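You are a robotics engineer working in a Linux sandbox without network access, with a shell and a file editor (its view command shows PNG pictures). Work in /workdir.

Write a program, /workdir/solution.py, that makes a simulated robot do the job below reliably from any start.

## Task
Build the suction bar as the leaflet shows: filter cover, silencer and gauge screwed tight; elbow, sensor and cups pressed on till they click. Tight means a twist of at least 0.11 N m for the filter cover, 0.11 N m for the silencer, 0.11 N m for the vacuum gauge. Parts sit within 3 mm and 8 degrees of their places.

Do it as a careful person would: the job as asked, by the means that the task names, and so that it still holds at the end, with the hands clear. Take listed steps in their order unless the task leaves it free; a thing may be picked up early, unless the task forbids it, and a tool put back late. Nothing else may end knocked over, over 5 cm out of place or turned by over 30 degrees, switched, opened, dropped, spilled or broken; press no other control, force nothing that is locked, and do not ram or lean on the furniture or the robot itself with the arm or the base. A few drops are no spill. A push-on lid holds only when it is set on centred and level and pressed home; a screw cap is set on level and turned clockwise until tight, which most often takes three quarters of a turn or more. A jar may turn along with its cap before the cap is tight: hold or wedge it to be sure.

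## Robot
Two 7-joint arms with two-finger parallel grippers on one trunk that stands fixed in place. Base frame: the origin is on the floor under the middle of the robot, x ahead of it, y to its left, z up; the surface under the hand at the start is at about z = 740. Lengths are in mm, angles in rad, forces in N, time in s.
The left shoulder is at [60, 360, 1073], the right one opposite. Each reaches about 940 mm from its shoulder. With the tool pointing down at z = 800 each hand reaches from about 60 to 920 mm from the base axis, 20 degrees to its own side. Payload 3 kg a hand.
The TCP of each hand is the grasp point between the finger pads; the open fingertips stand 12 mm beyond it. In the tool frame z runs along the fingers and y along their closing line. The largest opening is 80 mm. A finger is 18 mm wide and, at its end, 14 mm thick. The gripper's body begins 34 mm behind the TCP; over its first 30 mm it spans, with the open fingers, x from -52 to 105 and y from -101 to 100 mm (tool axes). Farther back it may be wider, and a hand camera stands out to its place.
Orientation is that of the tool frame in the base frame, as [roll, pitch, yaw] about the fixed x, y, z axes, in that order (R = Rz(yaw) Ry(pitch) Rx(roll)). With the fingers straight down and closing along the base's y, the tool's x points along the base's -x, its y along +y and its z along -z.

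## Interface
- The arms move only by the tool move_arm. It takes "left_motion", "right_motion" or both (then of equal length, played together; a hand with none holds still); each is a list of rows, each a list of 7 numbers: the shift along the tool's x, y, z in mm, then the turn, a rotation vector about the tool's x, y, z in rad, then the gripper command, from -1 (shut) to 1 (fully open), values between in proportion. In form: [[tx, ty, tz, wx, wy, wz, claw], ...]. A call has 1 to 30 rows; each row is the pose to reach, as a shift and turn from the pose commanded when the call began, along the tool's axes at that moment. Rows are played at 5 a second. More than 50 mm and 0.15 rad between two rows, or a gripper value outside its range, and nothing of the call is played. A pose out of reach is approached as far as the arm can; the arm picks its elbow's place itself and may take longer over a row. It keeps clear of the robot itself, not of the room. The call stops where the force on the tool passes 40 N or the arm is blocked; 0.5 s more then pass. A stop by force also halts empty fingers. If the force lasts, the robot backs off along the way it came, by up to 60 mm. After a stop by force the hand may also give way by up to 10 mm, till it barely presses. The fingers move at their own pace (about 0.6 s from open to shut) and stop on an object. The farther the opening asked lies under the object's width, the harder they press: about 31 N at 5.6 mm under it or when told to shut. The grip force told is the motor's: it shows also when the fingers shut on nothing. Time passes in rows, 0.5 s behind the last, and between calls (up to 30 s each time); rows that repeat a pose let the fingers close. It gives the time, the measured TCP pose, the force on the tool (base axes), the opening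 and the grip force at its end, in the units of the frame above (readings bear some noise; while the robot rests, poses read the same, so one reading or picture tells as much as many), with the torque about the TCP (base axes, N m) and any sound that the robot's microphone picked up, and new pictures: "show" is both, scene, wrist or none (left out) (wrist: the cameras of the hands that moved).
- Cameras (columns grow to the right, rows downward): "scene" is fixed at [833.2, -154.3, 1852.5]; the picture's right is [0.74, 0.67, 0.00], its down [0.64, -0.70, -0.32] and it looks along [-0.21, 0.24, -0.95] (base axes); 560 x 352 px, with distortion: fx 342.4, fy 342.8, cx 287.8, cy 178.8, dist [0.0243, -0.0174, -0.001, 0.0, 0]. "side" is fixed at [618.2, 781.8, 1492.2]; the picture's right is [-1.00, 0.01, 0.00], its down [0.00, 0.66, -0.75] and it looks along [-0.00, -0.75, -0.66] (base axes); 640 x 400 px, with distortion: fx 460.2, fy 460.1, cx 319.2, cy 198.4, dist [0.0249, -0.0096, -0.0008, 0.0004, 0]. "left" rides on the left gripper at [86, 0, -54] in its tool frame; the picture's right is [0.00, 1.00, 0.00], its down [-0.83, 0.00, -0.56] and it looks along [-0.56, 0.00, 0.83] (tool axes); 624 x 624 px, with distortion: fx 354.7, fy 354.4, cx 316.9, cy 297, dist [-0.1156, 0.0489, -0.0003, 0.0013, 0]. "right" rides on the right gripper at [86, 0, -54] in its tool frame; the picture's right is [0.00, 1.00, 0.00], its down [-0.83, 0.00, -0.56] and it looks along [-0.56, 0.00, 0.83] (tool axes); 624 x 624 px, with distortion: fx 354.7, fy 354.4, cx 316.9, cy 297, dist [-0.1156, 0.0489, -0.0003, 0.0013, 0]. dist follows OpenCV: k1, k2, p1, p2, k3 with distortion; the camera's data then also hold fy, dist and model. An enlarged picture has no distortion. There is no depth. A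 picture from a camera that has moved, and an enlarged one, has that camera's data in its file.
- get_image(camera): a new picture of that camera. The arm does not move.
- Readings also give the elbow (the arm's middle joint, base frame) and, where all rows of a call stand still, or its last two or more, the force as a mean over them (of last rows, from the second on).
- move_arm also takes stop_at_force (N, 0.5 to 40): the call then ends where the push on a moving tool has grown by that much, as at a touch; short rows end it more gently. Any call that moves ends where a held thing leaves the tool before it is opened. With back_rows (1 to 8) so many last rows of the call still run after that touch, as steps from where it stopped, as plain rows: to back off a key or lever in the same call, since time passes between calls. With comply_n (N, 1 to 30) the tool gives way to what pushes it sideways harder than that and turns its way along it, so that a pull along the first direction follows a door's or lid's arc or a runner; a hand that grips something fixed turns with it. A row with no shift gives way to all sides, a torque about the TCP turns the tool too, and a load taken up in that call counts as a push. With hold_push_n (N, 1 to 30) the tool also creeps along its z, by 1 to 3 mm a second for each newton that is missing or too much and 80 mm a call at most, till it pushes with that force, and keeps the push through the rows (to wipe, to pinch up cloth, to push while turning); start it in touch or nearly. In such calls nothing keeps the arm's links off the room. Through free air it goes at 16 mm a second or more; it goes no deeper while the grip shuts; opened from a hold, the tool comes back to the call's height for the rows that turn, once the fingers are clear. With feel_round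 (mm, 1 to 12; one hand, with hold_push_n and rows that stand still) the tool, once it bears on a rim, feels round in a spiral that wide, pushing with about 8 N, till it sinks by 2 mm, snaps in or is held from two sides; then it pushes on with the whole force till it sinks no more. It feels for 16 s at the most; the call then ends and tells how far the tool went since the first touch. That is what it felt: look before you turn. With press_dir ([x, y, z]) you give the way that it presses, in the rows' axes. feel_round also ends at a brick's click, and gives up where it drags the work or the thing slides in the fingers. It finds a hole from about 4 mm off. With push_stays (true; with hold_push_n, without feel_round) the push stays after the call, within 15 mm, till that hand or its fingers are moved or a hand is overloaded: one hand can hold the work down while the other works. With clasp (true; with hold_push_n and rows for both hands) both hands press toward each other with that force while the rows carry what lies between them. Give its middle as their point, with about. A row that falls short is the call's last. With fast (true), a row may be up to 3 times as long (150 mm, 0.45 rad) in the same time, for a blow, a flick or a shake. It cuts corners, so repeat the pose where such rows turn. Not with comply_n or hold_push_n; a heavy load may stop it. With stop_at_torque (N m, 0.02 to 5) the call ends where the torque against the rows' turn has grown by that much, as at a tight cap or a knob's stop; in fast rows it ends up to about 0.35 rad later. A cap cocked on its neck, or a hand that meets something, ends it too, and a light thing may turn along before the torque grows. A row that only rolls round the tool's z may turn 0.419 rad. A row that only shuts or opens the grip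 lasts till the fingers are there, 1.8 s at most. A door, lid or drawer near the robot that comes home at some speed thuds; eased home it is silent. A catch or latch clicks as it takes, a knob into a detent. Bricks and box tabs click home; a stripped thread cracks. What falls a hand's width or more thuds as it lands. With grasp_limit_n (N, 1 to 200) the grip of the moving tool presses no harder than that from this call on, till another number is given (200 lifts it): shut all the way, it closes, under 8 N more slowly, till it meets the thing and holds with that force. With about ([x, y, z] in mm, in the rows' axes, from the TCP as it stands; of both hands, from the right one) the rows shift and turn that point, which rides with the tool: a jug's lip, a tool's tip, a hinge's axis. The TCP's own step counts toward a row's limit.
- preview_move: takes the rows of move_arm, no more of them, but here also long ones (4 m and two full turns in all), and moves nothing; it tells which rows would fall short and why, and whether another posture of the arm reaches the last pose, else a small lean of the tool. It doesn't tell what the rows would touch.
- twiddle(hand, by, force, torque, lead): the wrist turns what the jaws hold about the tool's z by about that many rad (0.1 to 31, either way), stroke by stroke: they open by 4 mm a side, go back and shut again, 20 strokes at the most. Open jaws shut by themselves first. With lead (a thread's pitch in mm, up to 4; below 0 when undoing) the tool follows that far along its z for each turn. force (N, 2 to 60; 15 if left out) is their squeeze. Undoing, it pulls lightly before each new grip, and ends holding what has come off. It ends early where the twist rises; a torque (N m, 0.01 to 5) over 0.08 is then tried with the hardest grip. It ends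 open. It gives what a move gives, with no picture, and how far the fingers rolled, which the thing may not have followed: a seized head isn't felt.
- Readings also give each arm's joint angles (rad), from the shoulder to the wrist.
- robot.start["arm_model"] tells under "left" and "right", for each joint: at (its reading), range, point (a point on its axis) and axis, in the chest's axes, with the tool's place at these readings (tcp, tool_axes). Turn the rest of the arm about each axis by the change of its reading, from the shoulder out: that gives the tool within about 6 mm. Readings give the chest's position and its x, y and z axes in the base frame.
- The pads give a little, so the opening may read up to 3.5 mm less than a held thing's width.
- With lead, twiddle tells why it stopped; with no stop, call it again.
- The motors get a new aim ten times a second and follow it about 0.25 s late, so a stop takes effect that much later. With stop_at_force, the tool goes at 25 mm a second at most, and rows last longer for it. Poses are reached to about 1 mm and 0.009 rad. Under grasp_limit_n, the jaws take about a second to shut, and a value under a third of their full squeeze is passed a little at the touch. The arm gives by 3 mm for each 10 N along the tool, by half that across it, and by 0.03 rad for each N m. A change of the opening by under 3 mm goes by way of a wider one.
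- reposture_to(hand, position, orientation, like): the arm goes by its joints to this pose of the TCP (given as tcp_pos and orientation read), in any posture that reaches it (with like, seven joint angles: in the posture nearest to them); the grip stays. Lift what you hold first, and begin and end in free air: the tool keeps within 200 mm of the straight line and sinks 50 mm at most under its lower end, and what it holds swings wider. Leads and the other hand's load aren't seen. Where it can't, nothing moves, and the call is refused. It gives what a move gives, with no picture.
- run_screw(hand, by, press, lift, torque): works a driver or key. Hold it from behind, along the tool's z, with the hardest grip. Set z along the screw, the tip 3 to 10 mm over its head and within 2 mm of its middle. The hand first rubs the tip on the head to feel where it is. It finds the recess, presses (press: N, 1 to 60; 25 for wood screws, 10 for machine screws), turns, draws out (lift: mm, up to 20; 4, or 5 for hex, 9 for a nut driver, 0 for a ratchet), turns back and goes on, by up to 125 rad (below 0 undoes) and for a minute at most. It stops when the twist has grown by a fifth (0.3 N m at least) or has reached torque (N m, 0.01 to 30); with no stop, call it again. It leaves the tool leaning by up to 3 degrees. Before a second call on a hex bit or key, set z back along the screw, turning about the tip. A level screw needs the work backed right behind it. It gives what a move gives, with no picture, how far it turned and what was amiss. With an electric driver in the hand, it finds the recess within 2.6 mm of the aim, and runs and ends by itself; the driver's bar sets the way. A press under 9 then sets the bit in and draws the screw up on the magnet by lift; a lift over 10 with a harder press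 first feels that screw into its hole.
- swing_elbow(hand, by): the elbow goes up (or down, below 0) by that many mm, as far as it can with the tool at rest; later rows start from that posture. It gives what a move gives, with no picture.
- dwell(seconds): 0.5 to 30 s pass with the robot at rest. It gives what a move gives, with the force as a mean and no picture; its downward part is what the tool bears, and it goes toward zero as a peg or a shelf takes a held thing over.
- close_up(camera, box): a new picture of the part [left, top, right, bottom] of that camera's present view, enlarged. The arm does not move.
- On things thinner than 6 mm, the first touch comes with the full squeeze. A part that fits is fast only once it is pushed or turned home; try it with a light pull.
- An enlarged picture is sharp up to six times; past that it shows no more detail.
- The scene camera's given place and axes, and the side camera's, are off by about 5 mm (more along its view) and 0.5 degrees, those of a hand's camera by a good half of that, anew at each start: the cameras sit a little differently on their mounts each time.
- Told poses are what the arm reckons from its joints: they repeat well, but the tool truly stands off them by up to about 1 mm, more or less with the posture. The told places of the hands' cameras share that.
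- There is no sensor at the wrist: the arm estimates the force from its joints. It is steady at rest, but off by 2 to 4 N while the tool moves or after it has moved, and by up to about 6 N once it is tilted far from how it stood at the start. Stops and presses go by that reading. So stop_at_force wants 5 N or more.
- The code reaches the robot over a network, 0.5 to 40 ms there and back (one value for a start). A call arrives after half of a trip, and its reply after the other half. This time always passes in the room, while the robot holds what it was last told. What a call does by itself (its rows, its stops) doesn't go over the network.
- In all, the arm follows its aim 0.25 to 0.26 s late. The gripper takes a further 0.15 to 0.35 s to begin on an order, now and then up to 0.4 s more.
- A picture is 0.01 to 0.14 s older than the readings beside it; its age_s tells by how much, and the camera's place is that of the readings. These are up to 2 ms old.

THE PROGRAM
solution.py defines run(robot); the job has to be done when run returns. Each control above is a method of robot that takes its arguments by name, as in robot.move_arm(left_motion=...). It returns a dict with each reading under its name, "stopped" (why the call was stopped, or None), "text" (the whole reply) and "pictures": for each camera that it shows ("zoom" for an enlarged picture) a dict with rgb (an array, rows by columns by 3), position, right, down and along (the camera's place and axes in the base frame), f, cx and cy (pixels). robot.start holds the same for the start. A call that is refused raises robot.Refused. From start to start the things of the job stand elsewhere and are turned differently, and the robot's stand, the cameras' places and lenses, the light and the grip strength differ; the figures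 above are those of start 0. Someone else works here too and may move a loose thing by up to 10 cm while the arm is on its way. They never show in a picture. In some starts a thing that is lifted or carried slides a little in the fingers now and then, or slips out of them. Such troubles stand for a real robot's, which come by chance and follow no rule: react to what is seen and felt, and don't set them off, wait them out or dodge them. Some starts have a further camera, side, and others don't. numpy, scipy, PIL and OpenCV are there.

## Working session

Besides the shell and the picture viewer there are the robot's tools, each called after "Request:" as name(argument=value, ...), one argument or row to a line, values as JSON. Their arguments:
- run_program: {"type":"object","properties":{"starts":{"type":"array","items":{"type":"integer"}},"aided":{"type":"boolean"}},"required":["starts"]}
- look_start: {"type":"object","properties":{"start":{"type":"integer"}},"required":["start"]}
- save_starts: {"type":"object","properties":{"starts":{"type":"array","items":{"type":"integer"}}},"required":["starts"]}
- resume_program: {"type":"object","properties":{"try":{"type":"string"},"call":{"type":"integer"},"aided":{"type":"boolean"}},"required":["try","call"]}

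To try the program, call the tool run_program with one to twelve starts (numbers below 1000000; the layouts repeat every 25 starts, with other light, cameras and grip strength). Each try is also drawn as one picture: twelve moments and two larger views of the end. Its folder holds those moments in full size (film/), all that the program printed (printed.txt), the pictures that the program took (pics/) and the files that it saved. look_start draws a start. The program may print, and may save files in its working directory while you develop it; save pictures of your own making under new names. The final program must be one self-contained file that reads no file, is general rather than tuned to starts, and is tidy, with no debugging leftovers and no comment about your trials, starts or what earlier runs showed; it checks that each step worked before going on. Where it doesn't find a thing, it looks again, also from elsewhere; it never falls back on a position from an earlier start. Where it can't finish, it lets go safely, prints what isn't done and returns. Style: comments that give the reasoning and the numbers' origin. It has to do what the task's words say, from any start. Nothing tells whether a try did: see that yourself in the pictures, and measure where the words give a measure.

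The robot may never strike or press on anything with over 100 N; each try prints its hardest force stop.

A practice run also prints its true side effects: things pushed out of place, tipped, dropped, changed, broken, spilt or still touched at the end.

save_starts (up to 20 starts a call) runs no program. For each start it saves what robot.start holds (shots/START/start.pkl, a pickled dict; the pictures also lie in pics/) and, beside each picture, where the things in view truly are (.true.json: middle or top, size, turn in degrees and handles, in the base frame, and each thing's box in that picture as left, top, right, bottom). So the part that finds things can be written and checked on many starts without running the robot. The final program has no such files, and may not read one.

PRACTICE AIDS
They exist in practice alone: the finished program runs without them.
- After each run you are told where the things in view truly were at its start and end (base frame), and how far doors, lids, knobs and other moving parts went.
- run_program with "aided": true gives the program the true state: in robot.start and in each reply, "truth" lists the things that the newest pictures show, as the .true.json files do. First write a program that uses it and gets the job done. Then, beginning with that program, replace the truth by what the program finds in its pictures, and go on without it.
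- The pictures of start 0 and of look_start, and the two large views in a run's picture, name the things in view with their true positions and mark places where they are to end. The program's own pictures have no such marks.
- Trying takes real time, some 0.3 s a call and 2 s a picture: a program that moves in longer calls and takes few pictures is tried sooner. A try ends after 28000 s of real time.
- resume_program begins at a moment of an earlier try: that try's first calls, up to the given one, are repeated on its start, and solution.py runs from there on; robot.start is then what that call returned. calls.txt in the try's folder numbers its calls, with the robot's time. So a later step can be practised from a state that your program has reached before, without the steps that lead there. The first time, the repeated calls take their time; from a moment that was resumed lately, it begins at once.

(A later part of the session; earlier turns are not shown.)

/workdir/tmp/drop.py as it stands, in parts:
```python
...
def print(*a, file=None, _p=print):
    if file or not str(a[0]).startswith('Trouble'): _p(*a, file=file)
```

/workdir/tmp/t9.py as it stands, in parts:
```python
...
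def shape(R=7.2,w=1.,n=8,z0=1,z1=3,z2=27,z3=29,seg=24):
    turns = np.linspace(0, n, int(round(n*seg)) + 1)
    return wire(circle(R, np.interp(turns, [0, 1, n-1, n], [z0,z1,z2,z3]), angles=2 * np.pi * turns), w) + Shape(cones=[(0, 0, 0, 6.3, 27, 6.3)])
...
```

View /workdir/tmp/s1.png

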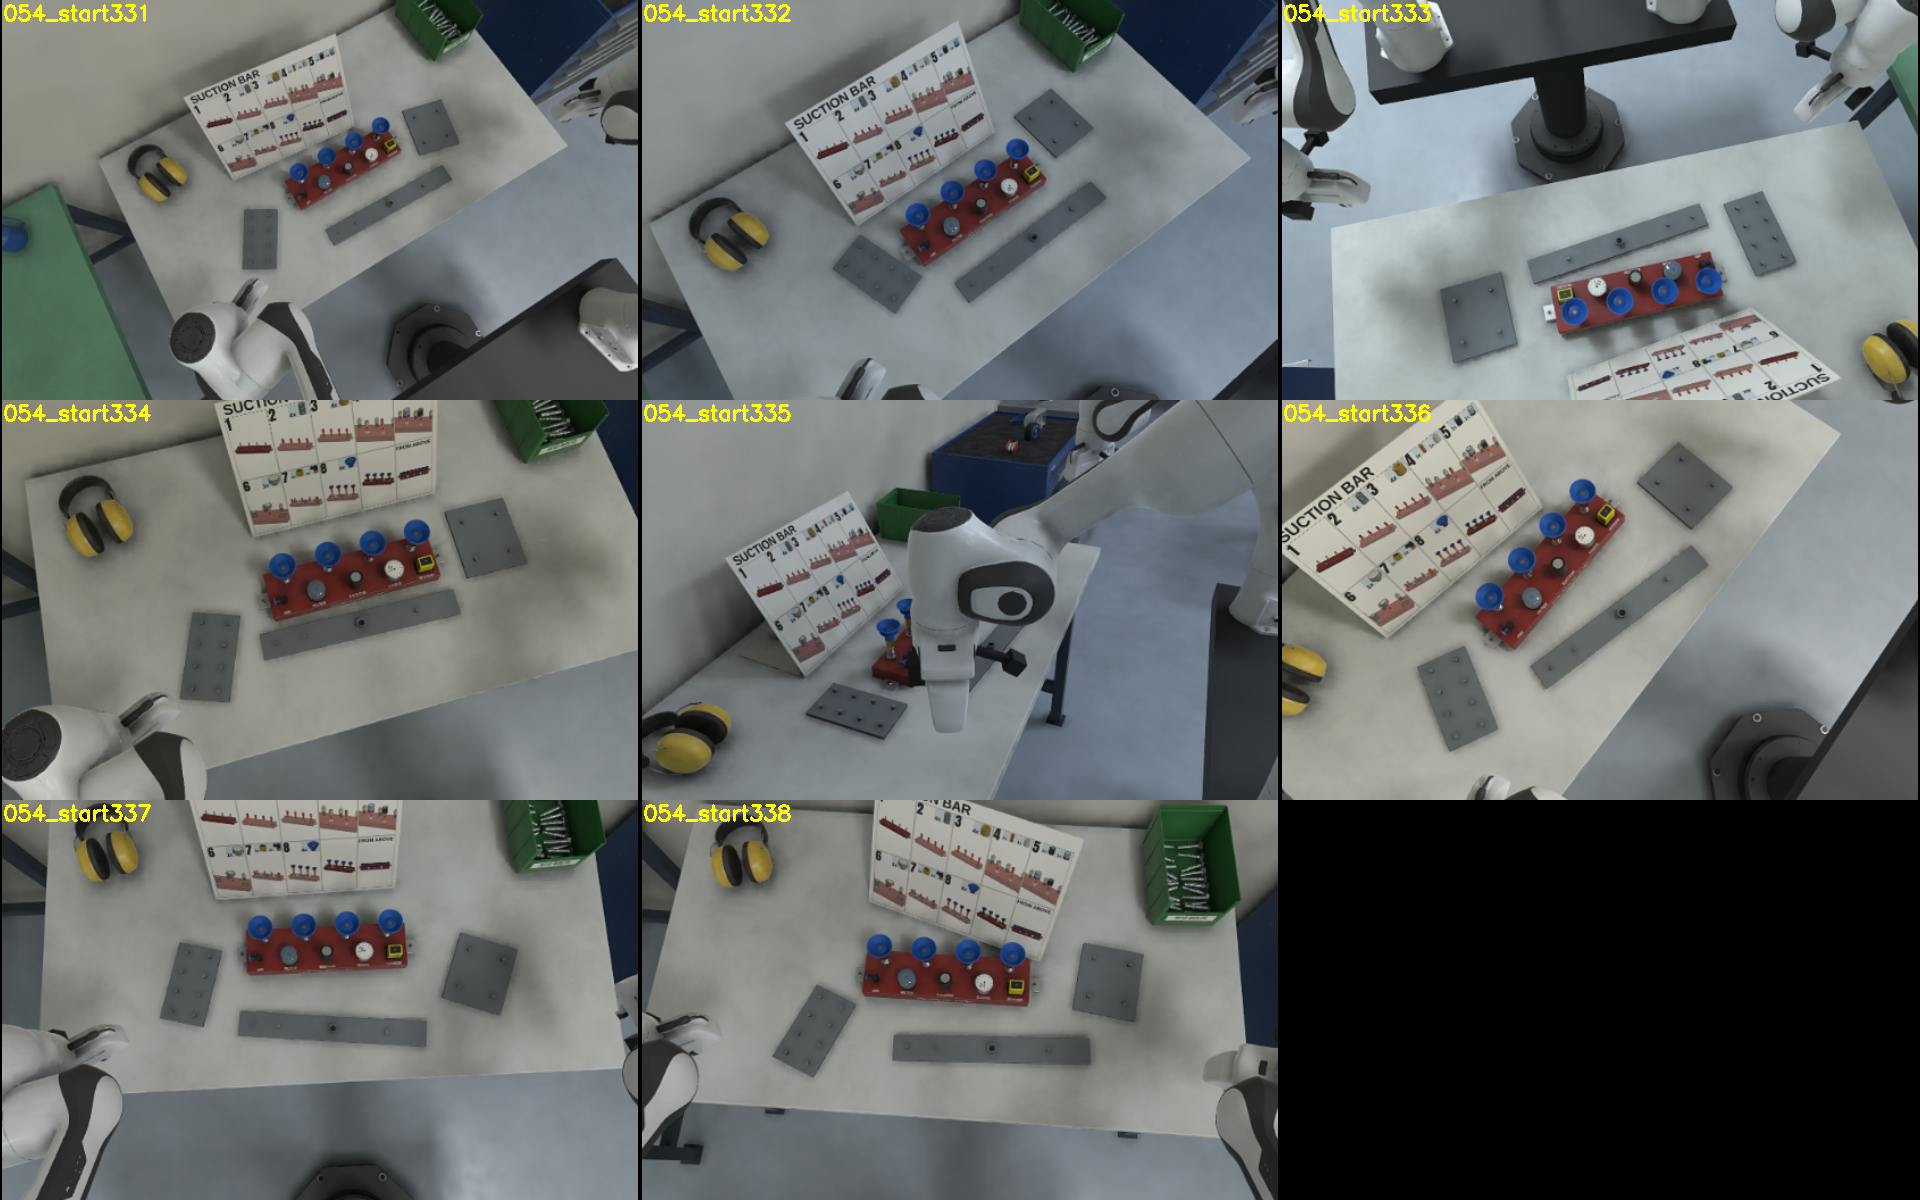

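View /workdir/runs/054_start335/film.png

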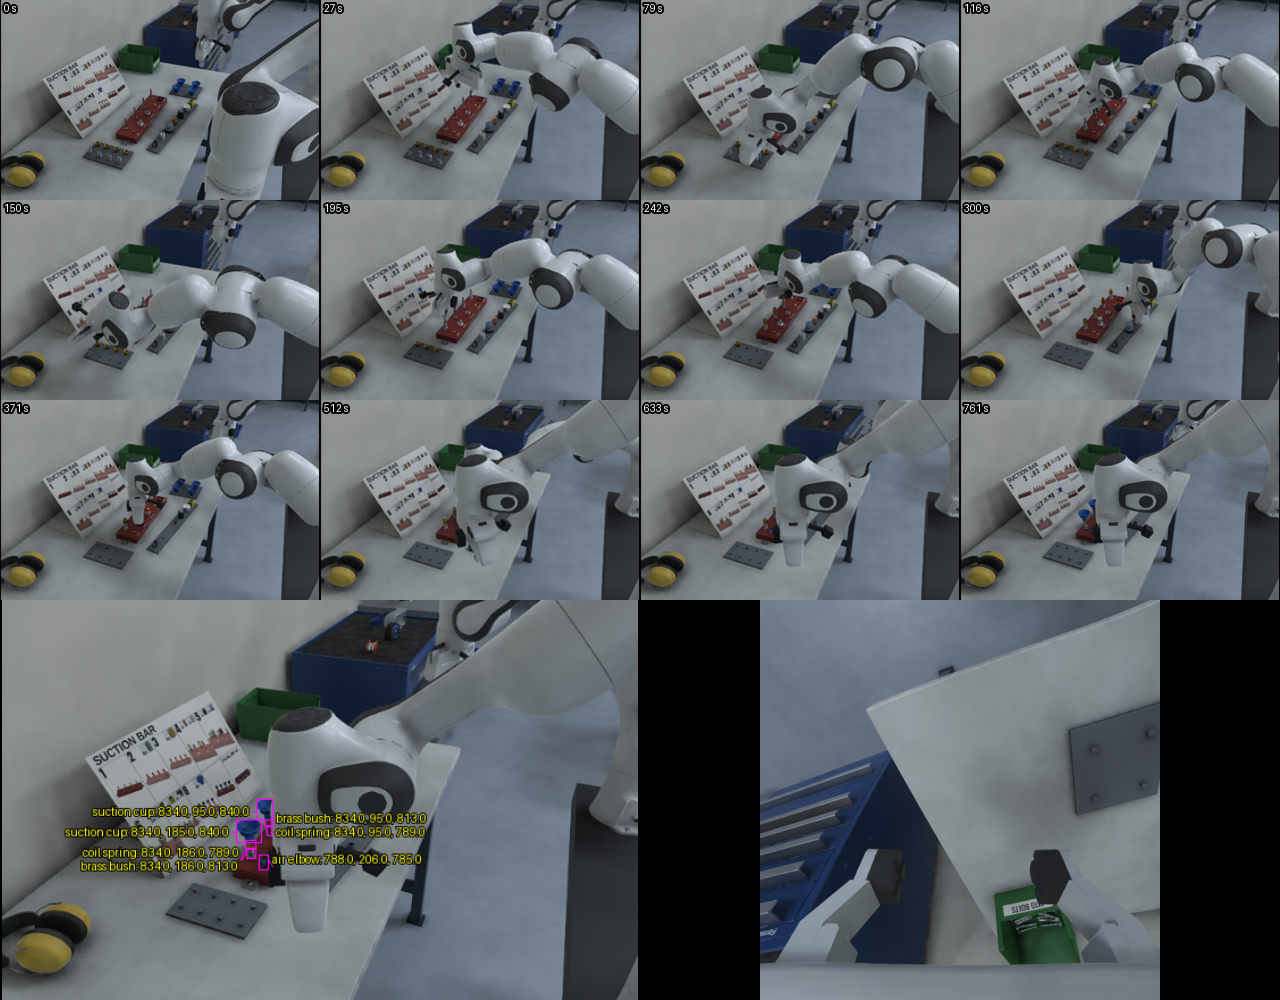

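Request:
run_program(
  starts=[441,444,446,448,450,452,453,455],
)

```text
start 441: the program ran to its end; ended at 759 s after 470 calls; force stops 0; side effects: none; picture: runs/055_start441/film.png
truly, at the start (base frame, mm): coil spring middle [612.0, 371.0, 763.0], turned -87.0 degrees; brass bush middle [615.0, 319.0, 757.0], turned -87.0 degrees; coil spring middle [658.0, 374.0, 763.0], turned -87.0 degrees; brass bush middle [660.0, 322.0, 757.0], turned -87.0 degrees; coil spring middle [703.0, 376.0, 763.0], turned -87.0 degrees; brass bush middle [706.0, 324.0, 757.0], turned -87.0 degrees; coil spring middle [749.0, 379.0, 763.0], turned -87.0 degrees; brass bush middle [752.0, 327.0, 757.0], turned -87.0 degrees; white filter middle [631.0, 171.0, 761.0], turned -76.0 degrees; ejector cartridge middle [659.0, 54.0, 766.0], turned -76.0 degrees; suction cup middle [838.0, -263.0, 765.0], turned -88.0 degrees; suction cup middle [928.0, -261.0, 765.0], turned -88.0 degrees; suction cup middle [841.0, -341.0, 765.0], turned -88.0 degrees; suction cup middle [931.0, -338.0, 765.0], turned -88.0 degrees; air elbow middle [615.0, 235.0, 763.0], turned -76.0 degrees; filter cover middle [645.0, 113.0, 769.0], turned -76.0 degrees
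truly, at the end (base frame, mm): coil spring middle [834.0, 186.0, 789.0], turned -97.0 degrees; brass bush middle [834.0, 186.0, 813.0], turned -97.0 degrees; coil spring middle [835.0, 95.0, 789.0], turned -106.0 degrees; brass bush middle [834.0, 95.0, 813.0], turned -107.0 degrees; coil spring middle [834.0, 5.0, 789.0], turned -116.0 degrees; brass bush middle [834.0, 5.0, 813.0], turned -116.0 degrees; coil spring middle [834.0, -85.0, 789.0], turned -115.0 degrees; brass bush middle [834.0, -86.0, 813.0], turned -127.0 degrees; white filter middle [788.0, 132.0, 793.0], turned -55.0 degrees; ejector cartridge middle [788.0, 50.0, 788.0], turned -66.0 degrees; suction cup middle [834.0, -86.0, 840.0], turned -68.0 degrees; suction cup middle [834.0, 185.0, 840.0], turned -46.0 degrees; suction cup middle [834.0, 4.0, 840.0], turned -68.0 degrees; suction cup middle [834.0, 95.0, 840.0], turned -78.0 degrees; air elbow middle [788.0, 206.0, 785.0], turned -90.0 degrees; filter cover middle [788.0, 132.0, 792.0], turned 148.0 degrees
The suction bar is built.

start 444: the program ran to its end; ended at 772 s after 473 calls; force stops 0; side effects: none; picture: runs/055_start444/film.png
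truly, at the start (base frame, mm): coil spring middle [743.0, 344.0, 763.0], turned -82.0 degrees; brass bush middle [750.0, 293.0, 757.0], turned -82.0 degrees; coil spring middle [789.0, 350.0, 763.0], turned -82.0 degrees; brass bush middle [796.0, 299.0, 757.0], turned -82.0 degrees; coil spring middle [834.0, 357.0, 763.0], turned -82.0 degrees; brass bush middle [841.0, 305.0, 757.0], turned -82.0 degrees; coil spring middle [880.0, 363.0, 763.0], turned -82.0 degrees; brass bush middle [887.0, 312.0, 757.0], turned -82.0 degrees; white filter middle [649.0, 198.0, 761.0], turned -96.0 degrees; ejector cartridge middle [636.0, 78.0, 766.0], turned -96.0 degrees; suction cup middle [742.0, -238.0, 765.0], turned -126.0 degrees; suction cup middle [815.0, -290.0, 765.0], turned -126.0 degrees; suction cup middle [697.0, -301.0, 765.0], turned -126.0 degrees; suction cup middle [770.0, -354.0, 765.0], turned -126.0 degrees; air elbow middle [657.0, 263.0, 763.0], turned -96.0 degrees; filter cover middle [643.0, 138.0, 769.0], turned -96.0 degrees
truly, at the end (base frame, mm): coil spring middle [835.0, 186.0, 789.0], turned -92.0 degrees; brass bush middle [834.0, 186.0, 813.0], turned -92.0 degrees; coil spring middle [834.0, 96.0, 789.0], turned -102.0 degrees; brass bush middle [834.0, 96.0, 813.0], turned -102.0 degrees; coil spring middle [833.0, 5.0, 789.0], turned -110.0 degrees; brass bush middle [834.0, 5.0, 813.0], turned -115.0 degrees; coil spring middle [833.0, -86.0, 789.0], turned -112.0 degrees; brass bush middle [834.0, -86.0, 813.0], turned -151.0 degrees; white filter middle [788.0, 132.0, 793.0], turned -128.0 degrees; ejector cartridge middle [788.0, 50.0, 788.0], turned -96.0 degrees; suction cup middle [834.0, 5.0, 840.0], turned -95.0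 degrees; suction cup middle [834.0, 186.0, 840.0], turned -77.0 degrees; suction cup middle [834.0, -86.0, 840.0], turned -115.0 degrees; suction cup middle [834.0, 95.0, 840.0], turned -96.0 degrees; air elbow middle [788.0, 206.0, 785.0], turned -90.0 degrees; filter cover middle [788.0, 132.0, 792.0], turned 100.0 degrees
The suction bar is built.

start 446: the program ran to its end; ended at 1024 s after 557 calls; force stops 0; side effects: none; picture: runs/055_start446/film.png
truly, at the start (base frame, mm): coil spring middle [679.0, 409.0, 763.0], turned -99.0 degrees; brass bush middle [671.0, 358.0, 757.0], turned -99.0 degrees; coil spring middle [724.0, 402.0, 763.0], turned -99.0 degrees; brass bush middle [716.0, 351.0, 757.0], turned -99.0 degrees; coil spring middle [770.0, 395.0, 763.0], turned -99.0 degrees; brass bush middle [762.0, 344.0, 757.0], turned -99.0 degrees; coil spring middle [815.0, 388.0, 763.0], turned -99.0 degrees; brass bush middle [807.0, 337.0, 757.0], turned -99.0 degrees; white filter middle [646.0, 183.0, 761.0], turned -90.0 degrees; ejector cartridge middle [645.0, 63.0, 766.0], turned -90.0 degrees; suction cup middle [677.0, -245.0, 765.0], turned -103.0 degrees; suction cup middle [764.0, -265.0, 765.0], turned -103.0 degrees; suction cup middle [659.0, -321.0, 765.0], turned -103.0 degrees; suction cup middle [746.0, -341.0, 765.0], turned -103.0 degrees; air elbow middle [647.0, 249.0, 763.0], turned -90.0 degrees; filter cover middle [646.0, 123.0, 769.0], turned -90.0 degrees
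truly, at the end (base frame, mm): coil spring middle [835.0, 185.0, 789.0], turned -64.0 degrees; brass bush middle [834.0, 96.0, 813.0], turned 170.0 degrees; coil spring middle [834.0, 96.0, 789.0], turned -118.0 degrees; brass bush middle [834.0, 186.0, 813.0], turned -118.0 degrees; coil spring middle [834.0, 5.0, 789.0], turned -129.0 degrees; brass bush middle [834.0, 4.0, 813.0], turned -99.0 degrees; coil spring middle [834.0, -86.0, 789.0], turned -128.0 degrees; brass bush middle [834.0, -86.0, 813.0], turned -128.0 degrees; white filter middle [788.0, 132.0, 793.0], turned -121.0 degrees; ejector cartridge middle [788.0, 50.0, 788.0], turned -91.0 degrees; suction cup middle [834.0, 5.0, 840.0], turned -106.0 degrees; suction cup middle [834.0, 186.0, 840.0], turned -63.0 degrees; suction cup middle [834.0, -86.0, 840.0], turned -74.0 degrees; suction cup middle [834.0, 95.0, 840.0], turned -93.0 degrees; air elbow middle [788.0, 206.0, 785.0], turned -90.0 degrees; filter cover middle [788.0, 132.0, 792.0], turned 103.0 degrees
Trouble with the spring: the left hand was stopped on its way (stopped in row 15 (left hand): the held thing left the tool; the commanded pose is now the measured one).
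Trouble with the bush: the left hand was stopped on its way (stopped in row 9 (left hand): the held thing left the tool; the commanded pose is now the measured one).
The suction bar is built.

start 448: the program ran to its end; ended at 817 s after 488 calls; force stops 0; side effects: none; picture: runs/055_start448/film.png
truly, at the start (base frame, mm): coil spring middle [636.0, 383.0, 763.0], turned -93.0 degrees; brass bush middle [634.0, 331.0, 757.0], turned -93.0 degrees; coil spring middle [682.0, 381.0, 763.0], turned -93.0 degrees; brass bush middle [680.0, 329.0, 757.0], turned -93.0 degrees; coil spring middle [728.0, 379.0, 763.0], turned -93.0 degrees; brass bush middle [726.0, 327.0, 757.0], turned -93.0 degrees; coil spring middle [774.0, 376.0, 763.0], turned -93.0 degrees; brass bush middle [772.0, 324.0, 757.0], turned -93.0 degrees; white filter middle [686.0, 171.0, 761.0], turned -94.0 degrees; ejector cartridge middle [678.0, 51.0, 766.0], turned -94.0 degrees; suction cup middle [686.0, -252.0, 765.0], turned -92.0 degrees; suction cup middle [776.0, -256.0, 765.0], turned -92.0 degrees; suction cup middle [683.0, -330.0, 765.0], turned -92.0 degrees; suction cup middle [773.0, -334.0, 765.0], turned -92.0 degrees; air elbow middle [691.0, 237.0, 763.0], turned -94.0 degrees; filter cover middle [682.0, 111.0, 769.0], turned -94.0 degrees
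truly, at the end (base frame, mm): coil spring middle [834.0, 186.0, 789.0], turned -102.0 degrees; brass bush middle [834.0, 186.0, 813.0], turned -108.0 degrees; coil spring middle [834.0, 95.0, 789.0], turned -113.0 degrees; brass bush middle [834.0, 95.0, 813.0], turned -113.0 degrees; coil spring middle [834.0, 5.0, 789.0], turned -123.0 degrees; brass bush middle [834.0, 5.0, 813.0], turned -122.0 degrees; coil spring middle [834.0, -85.0, 789.0], turned -122.0 degrees; brass bush middle [834.0, -86.0, 813.0], turned -122.0 degrees; white filter middle [788.0, 131.0, 793.0], turned -124.0 degrees; ejector cartridge middle [788.0, 50.0, 788.0], turned -94.0 degrees; suction cup middle [834.0, 4.0, 840.0], turned -73.0 degrees; suction cup middle [834.0, 185.0, 840.0], turned -53.0 degrees; suction cup middle [834.0, -86.0, 840.0], turned -62.0 degrees; suction cup middle [834.0, 95.0, 840.0], turned -3.0 degrees; air elbow middle [788.0, 206.0, 785.0], turned -90.0 degrees; filter cover middle [788.0, 132.0, 792.0], turned 100.0 degrees
Trouble with the sensor: the hand does not get down to it.
The suction bar is built.

start 450: the program ran to its end; ended at 804 s after 495 calls; force stops 0; side effects: none; picture: runs/055_start450/film.png
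truly, at the start (base frame, mm): coil spring middle [616.0, 356.0, 763.0], turned -96.0 degrees; brass bush middle [610.0, 304.0, 757.0], turned -96.0 degrees; coil spring middle [661.0, 351.0, 763.0], turned -96.0 degrees; brass bush middle [656.0, 299.0, 757.0], turned -96.0 degrees; coil spring middle [707.0, 346.0, 763.0], turned -96.0 degrees; brass bush middle [701.0, 294.0, 757.0], turned -96.0 degrees; coil spring middle [753.0, 341.0, 763.0], turned -96.0 degrees; brass bush middle [747.0, 289.0, 757.0], turned -96.0 degrees; white filter middle [680.0, 158.0, 761.0], turned -90.0 degrees; ejector cartridge middle [680.0, 38.0, 766.0], turned -90.0 degrees; suction cup middle [676.0, -230.0, 765.0], turned -118.0 degrees; suction cup middle [755.0, -272.0, 765.0], turned -118.0 degrees; suction cup middle [639.0, -298.0, 765.0], turned -118.0 degrees; suction cup middle [718.0, -341.0, 765.0], turned -118.0 degrees; air elbow middle [681.0, 224.0, 763.0], turned -90.0 degrees; filter cover middle [680.0, 98.0, 769.0], turned -90.0 degrees
truly, at the end (base frame, mm): coil spring middle [835.0, 186.0, 789.0], turned -107.0 degrees; brass bush middle [834.0, 186.0, 813.0], turned -106.0 degrees; coil spring middle [834.0, 95.0, 789.0], turned -117.0 degrees; brass bush middle [834.0, 95.0, 813.0], turned -106.0 degrees; coil spring middle [835.0, 4.0, 789.0], turned -116.0 degrees; brass bush middle [834.0, 5.0, 813.0], turned -116.0 degrees; coil spring middle [834.0, -86.0, 789.0], turned -115.0 degrees; brass bush middle [834.0, -86.0, 813.0], turned -136.0 degrees; white filter middle [788.0, 132.0, 793.0], turned -134.0 degrees; ejector cartridge middle [788.0, 50.0, 788.0], turned -90.0 degrees; suction cup middle [834.0, 5.0, 840.0], turned -98.0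 degrees; suction cup middle [834.0, 186.0, 840.0], turned 176.0 degrees; suction cup middle [834.0, -86.0, 840.0], turned -109.0 degrees; suction cup middle [834.0, 95.0, 840.0], turned -89.0 degrees; air elbow middle [788.0, 206.0, 785.0], turned -90.0 degrees; filter cover middle [788.0, 132.0, 792.0], turned 116.0 degrees
Trouble with the cup: the right hand was stopped on its way (stopped in row 16 (right hand): the held thing left the tool; the commanded pose is now the measured one).
The suction bar is built.

start 452: the program ran to its end; ended at 812 s after 496 calls; force stops 0; side effects: none; picture: runs/055_start452/film.png
truly, at the start (base frame, mm): coil spring middle [663.0, 395.0, 763.0], turned -102.0 degrees; brass bush middle [652.0, 344.0, 757.0], turned -102.0 degrees; coil spring middle [708.0, 386.0, 763.0], turned -102.0 degrees; brass bush middle [697.0, 335.0, 757.0], turned -102.0 degrees; coil spring middle [753.0, 376.0, 763.0], turned -102.0 degrees; brass bush middle [743.0, 325.0, 757.0], turned -102.0 degrees; coil spring middle [798.0, 367.0, 763.0], turned -102.0 degrees; brass bush middle [788.0, 316.0, 757.0], turned -102.0 degrees; white filter middle [681.0, 173.0, 761.0], turned -84.0 degrees; ejector cartridge middle [694.0, 53.0, 766.0], turned -84.0 degrees; suction cup middle [674.0, -244.0, 765.0], turned -87.0 degrees; suction cup middle [764.0, -239.0, 765.0], turned -87.0 degrees; suction cup middle [678.0, -322.0, 765.0], turned -87.0 degrees; suction cup middle [768.0, -317.0, 765.0], turned -87.0 degrees; air elbow middle [674.0, 238.0, 763.0], turned -84.0 degrees; filter cover middle [687.0, 113.0, 769.0], turned -84.0 degrees
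truly, at the end (base frame, mm): coil spring middle [834.0, 185.0, 789.0], turned -122.0 degrees; brass bush middle [834.0, 186.0, 813.0], turned -8.0 degrees; coil spring middle [834.0, 95.0, 789.0], turned -128.0 degrees; brass bush middle [834.0, 95.0, 813.0], turned -142.0 degrees; coil spring middle [833.0, 4.0, 789.0], turned -120.0 degrees; brass bush middle [834.0, 5.0, 813.0], turned -122.0 degrees; coil spring middle [834.0, -85.0, 789.0], turned -132.0 degrees; brass bush middle [834.0, -86.0, 813.0], turned -131.0 degrees; white filter middle [788.0, 132.0, 793.0], turned -126.0 degrees; ejector cartridge middle [788.0, 49.0, 788.0], turned -94.0 degrees; suction cup middle [834.0, -86.0, 840.0], turned -77.0 degrees; suction cup middle [834.0, 95.0, 840.0], turned -97.0 degrees; suction cup middle [834.0, 4.0, 840.0], turned -67.0 degrees; suction cup middle [834.0, 185.0, 840.0], turned -23.0 degrees; air elbow middle [788.0, 206.0, 785.0], turned -91.0 degrees; filter cover middle [788.0, 132.0, 792.0], turned 104.0 degrees
Trouble with the bush: the left hand was stopped on its way (stopped in row 7 (left hand): the held thing left the tool; the commanded pose is now the measured one).
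The suction bar is built.

start 453: the program ran to its end; ended at 771 s after 477 calls; force stops 0; side effects: none; picture: runs/055_start453/film.png
truly, at the start (base frame, mm): coil spring middle [691.0, 348.0, 763.0], turned -64.0 degrees; brass bush middle [714.0, 301.0, 757.0], turned -64.0 degrees; coil spring middle [732.0, 368.0, 763.0], turned -64.0 degrees; brass bush middle [755.0, 321.0, 757.0], turned -64.0 degrees; coil spring middle [773.0, 389.0, 763.0], turned -64.0 degrees; brass bush middle [796.0, 342.0, 757.0], turned -64.0 degrees; coil spring middle [814.0, 409.0, 763.0], turned -64.0 degrees; brass bush middle [838.0, 363.0, 757.0], turned -64.0 degrees; white filter middle [634.0, 115.0, 761.0], turned -85.0 degrees; ejector cartridge middle [645.0, -5.0, 766.0], turned -85.0 degrees; suction cup middle [814.0, -215.0, 765.0], turned -111.0 degrees; suction cup middle [898.0, -248.0, 765.0], turned -111.0 degrees; suction cup middle [785.0, -288.0, 765.0], turned -111.0 degrees; suction cup middle [869.0, -320.0, 765.0], turned -111.0 degrees; air elbow middle [629.0, 181.0, 763.0], turned -85.0 degrees; filter cover middle [640.0, 55.0, 769.0], turned -85.0 degrees
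truly, at the end (base frame, mm): coil spring middle [834.0, 185.0, 789.0], turned -71.0 degrees; brass bush middle [834.0, 185.0, 813.0], turned -73.0 degrees; coil spring middle [834.0, 94.0, 789.0], turned -73.0 degrees; brass bush middle [834.0, 95.0, 813.0], turned -84.0 degrees; coil spring middle [835.0, 4.0, 789.0], turned -93.0 degrees; brass bush middle [834.0, 4.0, 813.0], turned -103.0 degrees; coil spring middle [834.0, -86.0, 789.0], turned -93.0 degrees; brass bush middle [834.0, -86.0, 813.0], turned -113.0 degrees; white filter middle [788.0, 132.0, 793.0], turned -53.0 degrees; ejector cartridge middle [788.0, 50.0, 788.0], turned -75.0 degrees; suction cup middle [834.0, 4.0, 840.0], turned -101.0 degrees; suction cup middle [834.0, 185.0, 840.0], turned -68.0 degrees; suction cup middle [834.0, -86.0, 840.0], turned -102.0 degrees; suction cup middle [834.0, 95.0, 840.0], turned -91.0 degrees; air elbow middle [788.0, 206.0, 785.0], turned -91.0 degrees; filter cover middle [788.0, 132.0, 792.0], turned 138.0 degrees
The suction bar is built.

start 455: the program ran to its end; ended at 1126 s after 603 calls; force stops 0; side effects: none; picture: runs/055_start455/film.png
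truly, at the start (base frame, mm): coil spring middle [667.0, 433.0, 763.0], turned -122.0 degrees; brass bush middle [640.0, 389.0, 757.0], turned -122.0 degrees; coil spring middle [706.0, 408.0, 763.0], turned -122.0 degrees; brass bush middle [679.0, 364.0, 757.0], turned -122.0 degrees; coil spring middle [745.0, 384.0, 763.0], turned -122.0 degrees; brass bush middle [717.0, 340.0, 757.0], turned -122.0 degrees; coil spring middle [784.0, 359.0, 763.0], turned -122.0 degrees; brass bush middle [756.0, 315.0, 757.0], turned -122.0 degrees; white filter middle [686.0, 165.0, 761.0], turned -109.0 degrees; ejector cartridge middle [646.0, 51.0, 766.0], turned -109.0 degrees; suction cup middle [829.0, -242.0, 765.0], turned -90.0 degrees; suction cup middle [919.0, -243.0, 765.0], turned -90.0 degrees; suction cup middle [828.0, -320.0, 765.0], turned -90.0 degrees; suction cup middle [918.0, -321.0, 765.0], turned -90.0 degrees; air elbow middle [708.0, 227.0, 763.0], turned -109.0 degrees; filter cover middle [666.0, 108.0, 769.0], turned -109.0 degrees
truly, at the end (base frame, mm): coil spring middle [835.0, 186.0, 789.0], turned -142.0 degrees; brass bush middle [834.0, 185.0, 813.0], turned -141.0 degrees; coil spring middle [834.0, 95.0, 789.0], turned -143.0 degrees; brass bush middle [834.0, 95.0, 813.0], turned -142.0 degrees; coil spring middle [835.0, 5.0, 789.0], turned -163.0 degrees; brass bush middle [834.0, 5.0, 813.0], turned -142.0 degrees; coil spring middle [833.0, -86.0, 789.0], turned 147.0 degrees; brass bush middle [834.0, -86.0, 813.0], turned -142.0 degrees; white filter middle [788.0, 132.0, 793.0], turned -120.0 degrees; ejector cartridge middle [788.0, 50.0, 788.0], turned -110.0 degrees; suction cup middle [834.0, 4.0, 840.0], turned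 -70.0 degrees; suction cup middle [834.0, 95.0, 840.0], turned -91.0 degrees; suction cup middle [834.0, -86.0, 840.0], turned -82.0 degrees; suction cup middle [834.0, 185.0, 840.0], turned -58.0 degrees; air elbow middle [788.0, 206.0, 785.0], turned -90.0 degrees; filter cover middle [788.0, 132.0, 792.0], turned 98.0 degrees
Trouble with the gauge: the right hand was stopped on its way (stopped in row 7 (right hand): the held thing left the tool; the commanded pose is now the measured one).
Trouble with the cup: the right hand was stopped on its way (stopped in row 12 (right hand): the held thing left the tool; the commanded pose is now the measured one).
Trouble with the cup: the hand does not get down to it.
The suction bar is built.
```

```bash
cd /workdir && python - <<'E'
import glob,cv2,numpy as np,os
ims=[]
for d in sorted(glob.glob('runs/055*')):
    im=cv2.imread(d+'/film.png'); h=im.shape[0]; im=im[int(h*0.6):,:640]; im=cv2.resize(im,(960,600),interpolation=cv2.INTER_CUBIC); cv2.putText(im,os.path.basename(d),(3,24),0,0.8,(255,255,255),2); ims.append(im)
cv2.imwrite('tmp/s1.png',np.vstack([np.hstack(ims[i:i+2]) for i in (0,2)]))
cv2.imwrite('tmp/s2.png',np.vstack([np.hstack(ims[i:i+2]) for i in (4,6)]))
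f=sorted(glob.glob('runs/054_start335/pics/*.png'))+sorted(glob.glob('runs/054_start335/pics/*.jpg')); print(len(f),[os.path.basename(x) for x in f[-24:]])
ims=[cv2.resize(cv2.imread(x),(400,400)) for x in f[-12:]]
cv2.imwrite('tmp/s3.png',np.vstack([np.hstack(ims[i:i+4]) for i in (0,4,8)]))
E
```

```text
94 ['398_zoom.png', '405_zoom.png', '409_zoom.png', '417_left.png', '418_zoom.png', '426_zoom.png', '429_zoom.png', '437_right.png', '438_zoom.png', '446_zoom.png', '448_zoom.png', '455_right.png', '456_zoom.png', '465_zoom.png', '468_zoom.png', '475_right.png', '476_zoom.png', '485_zoom.png', '487_zoom.png', '493_zoom.png', '502_zoom.png', '510_left.png', '511_zoom.png', '519_zoom.png']
```

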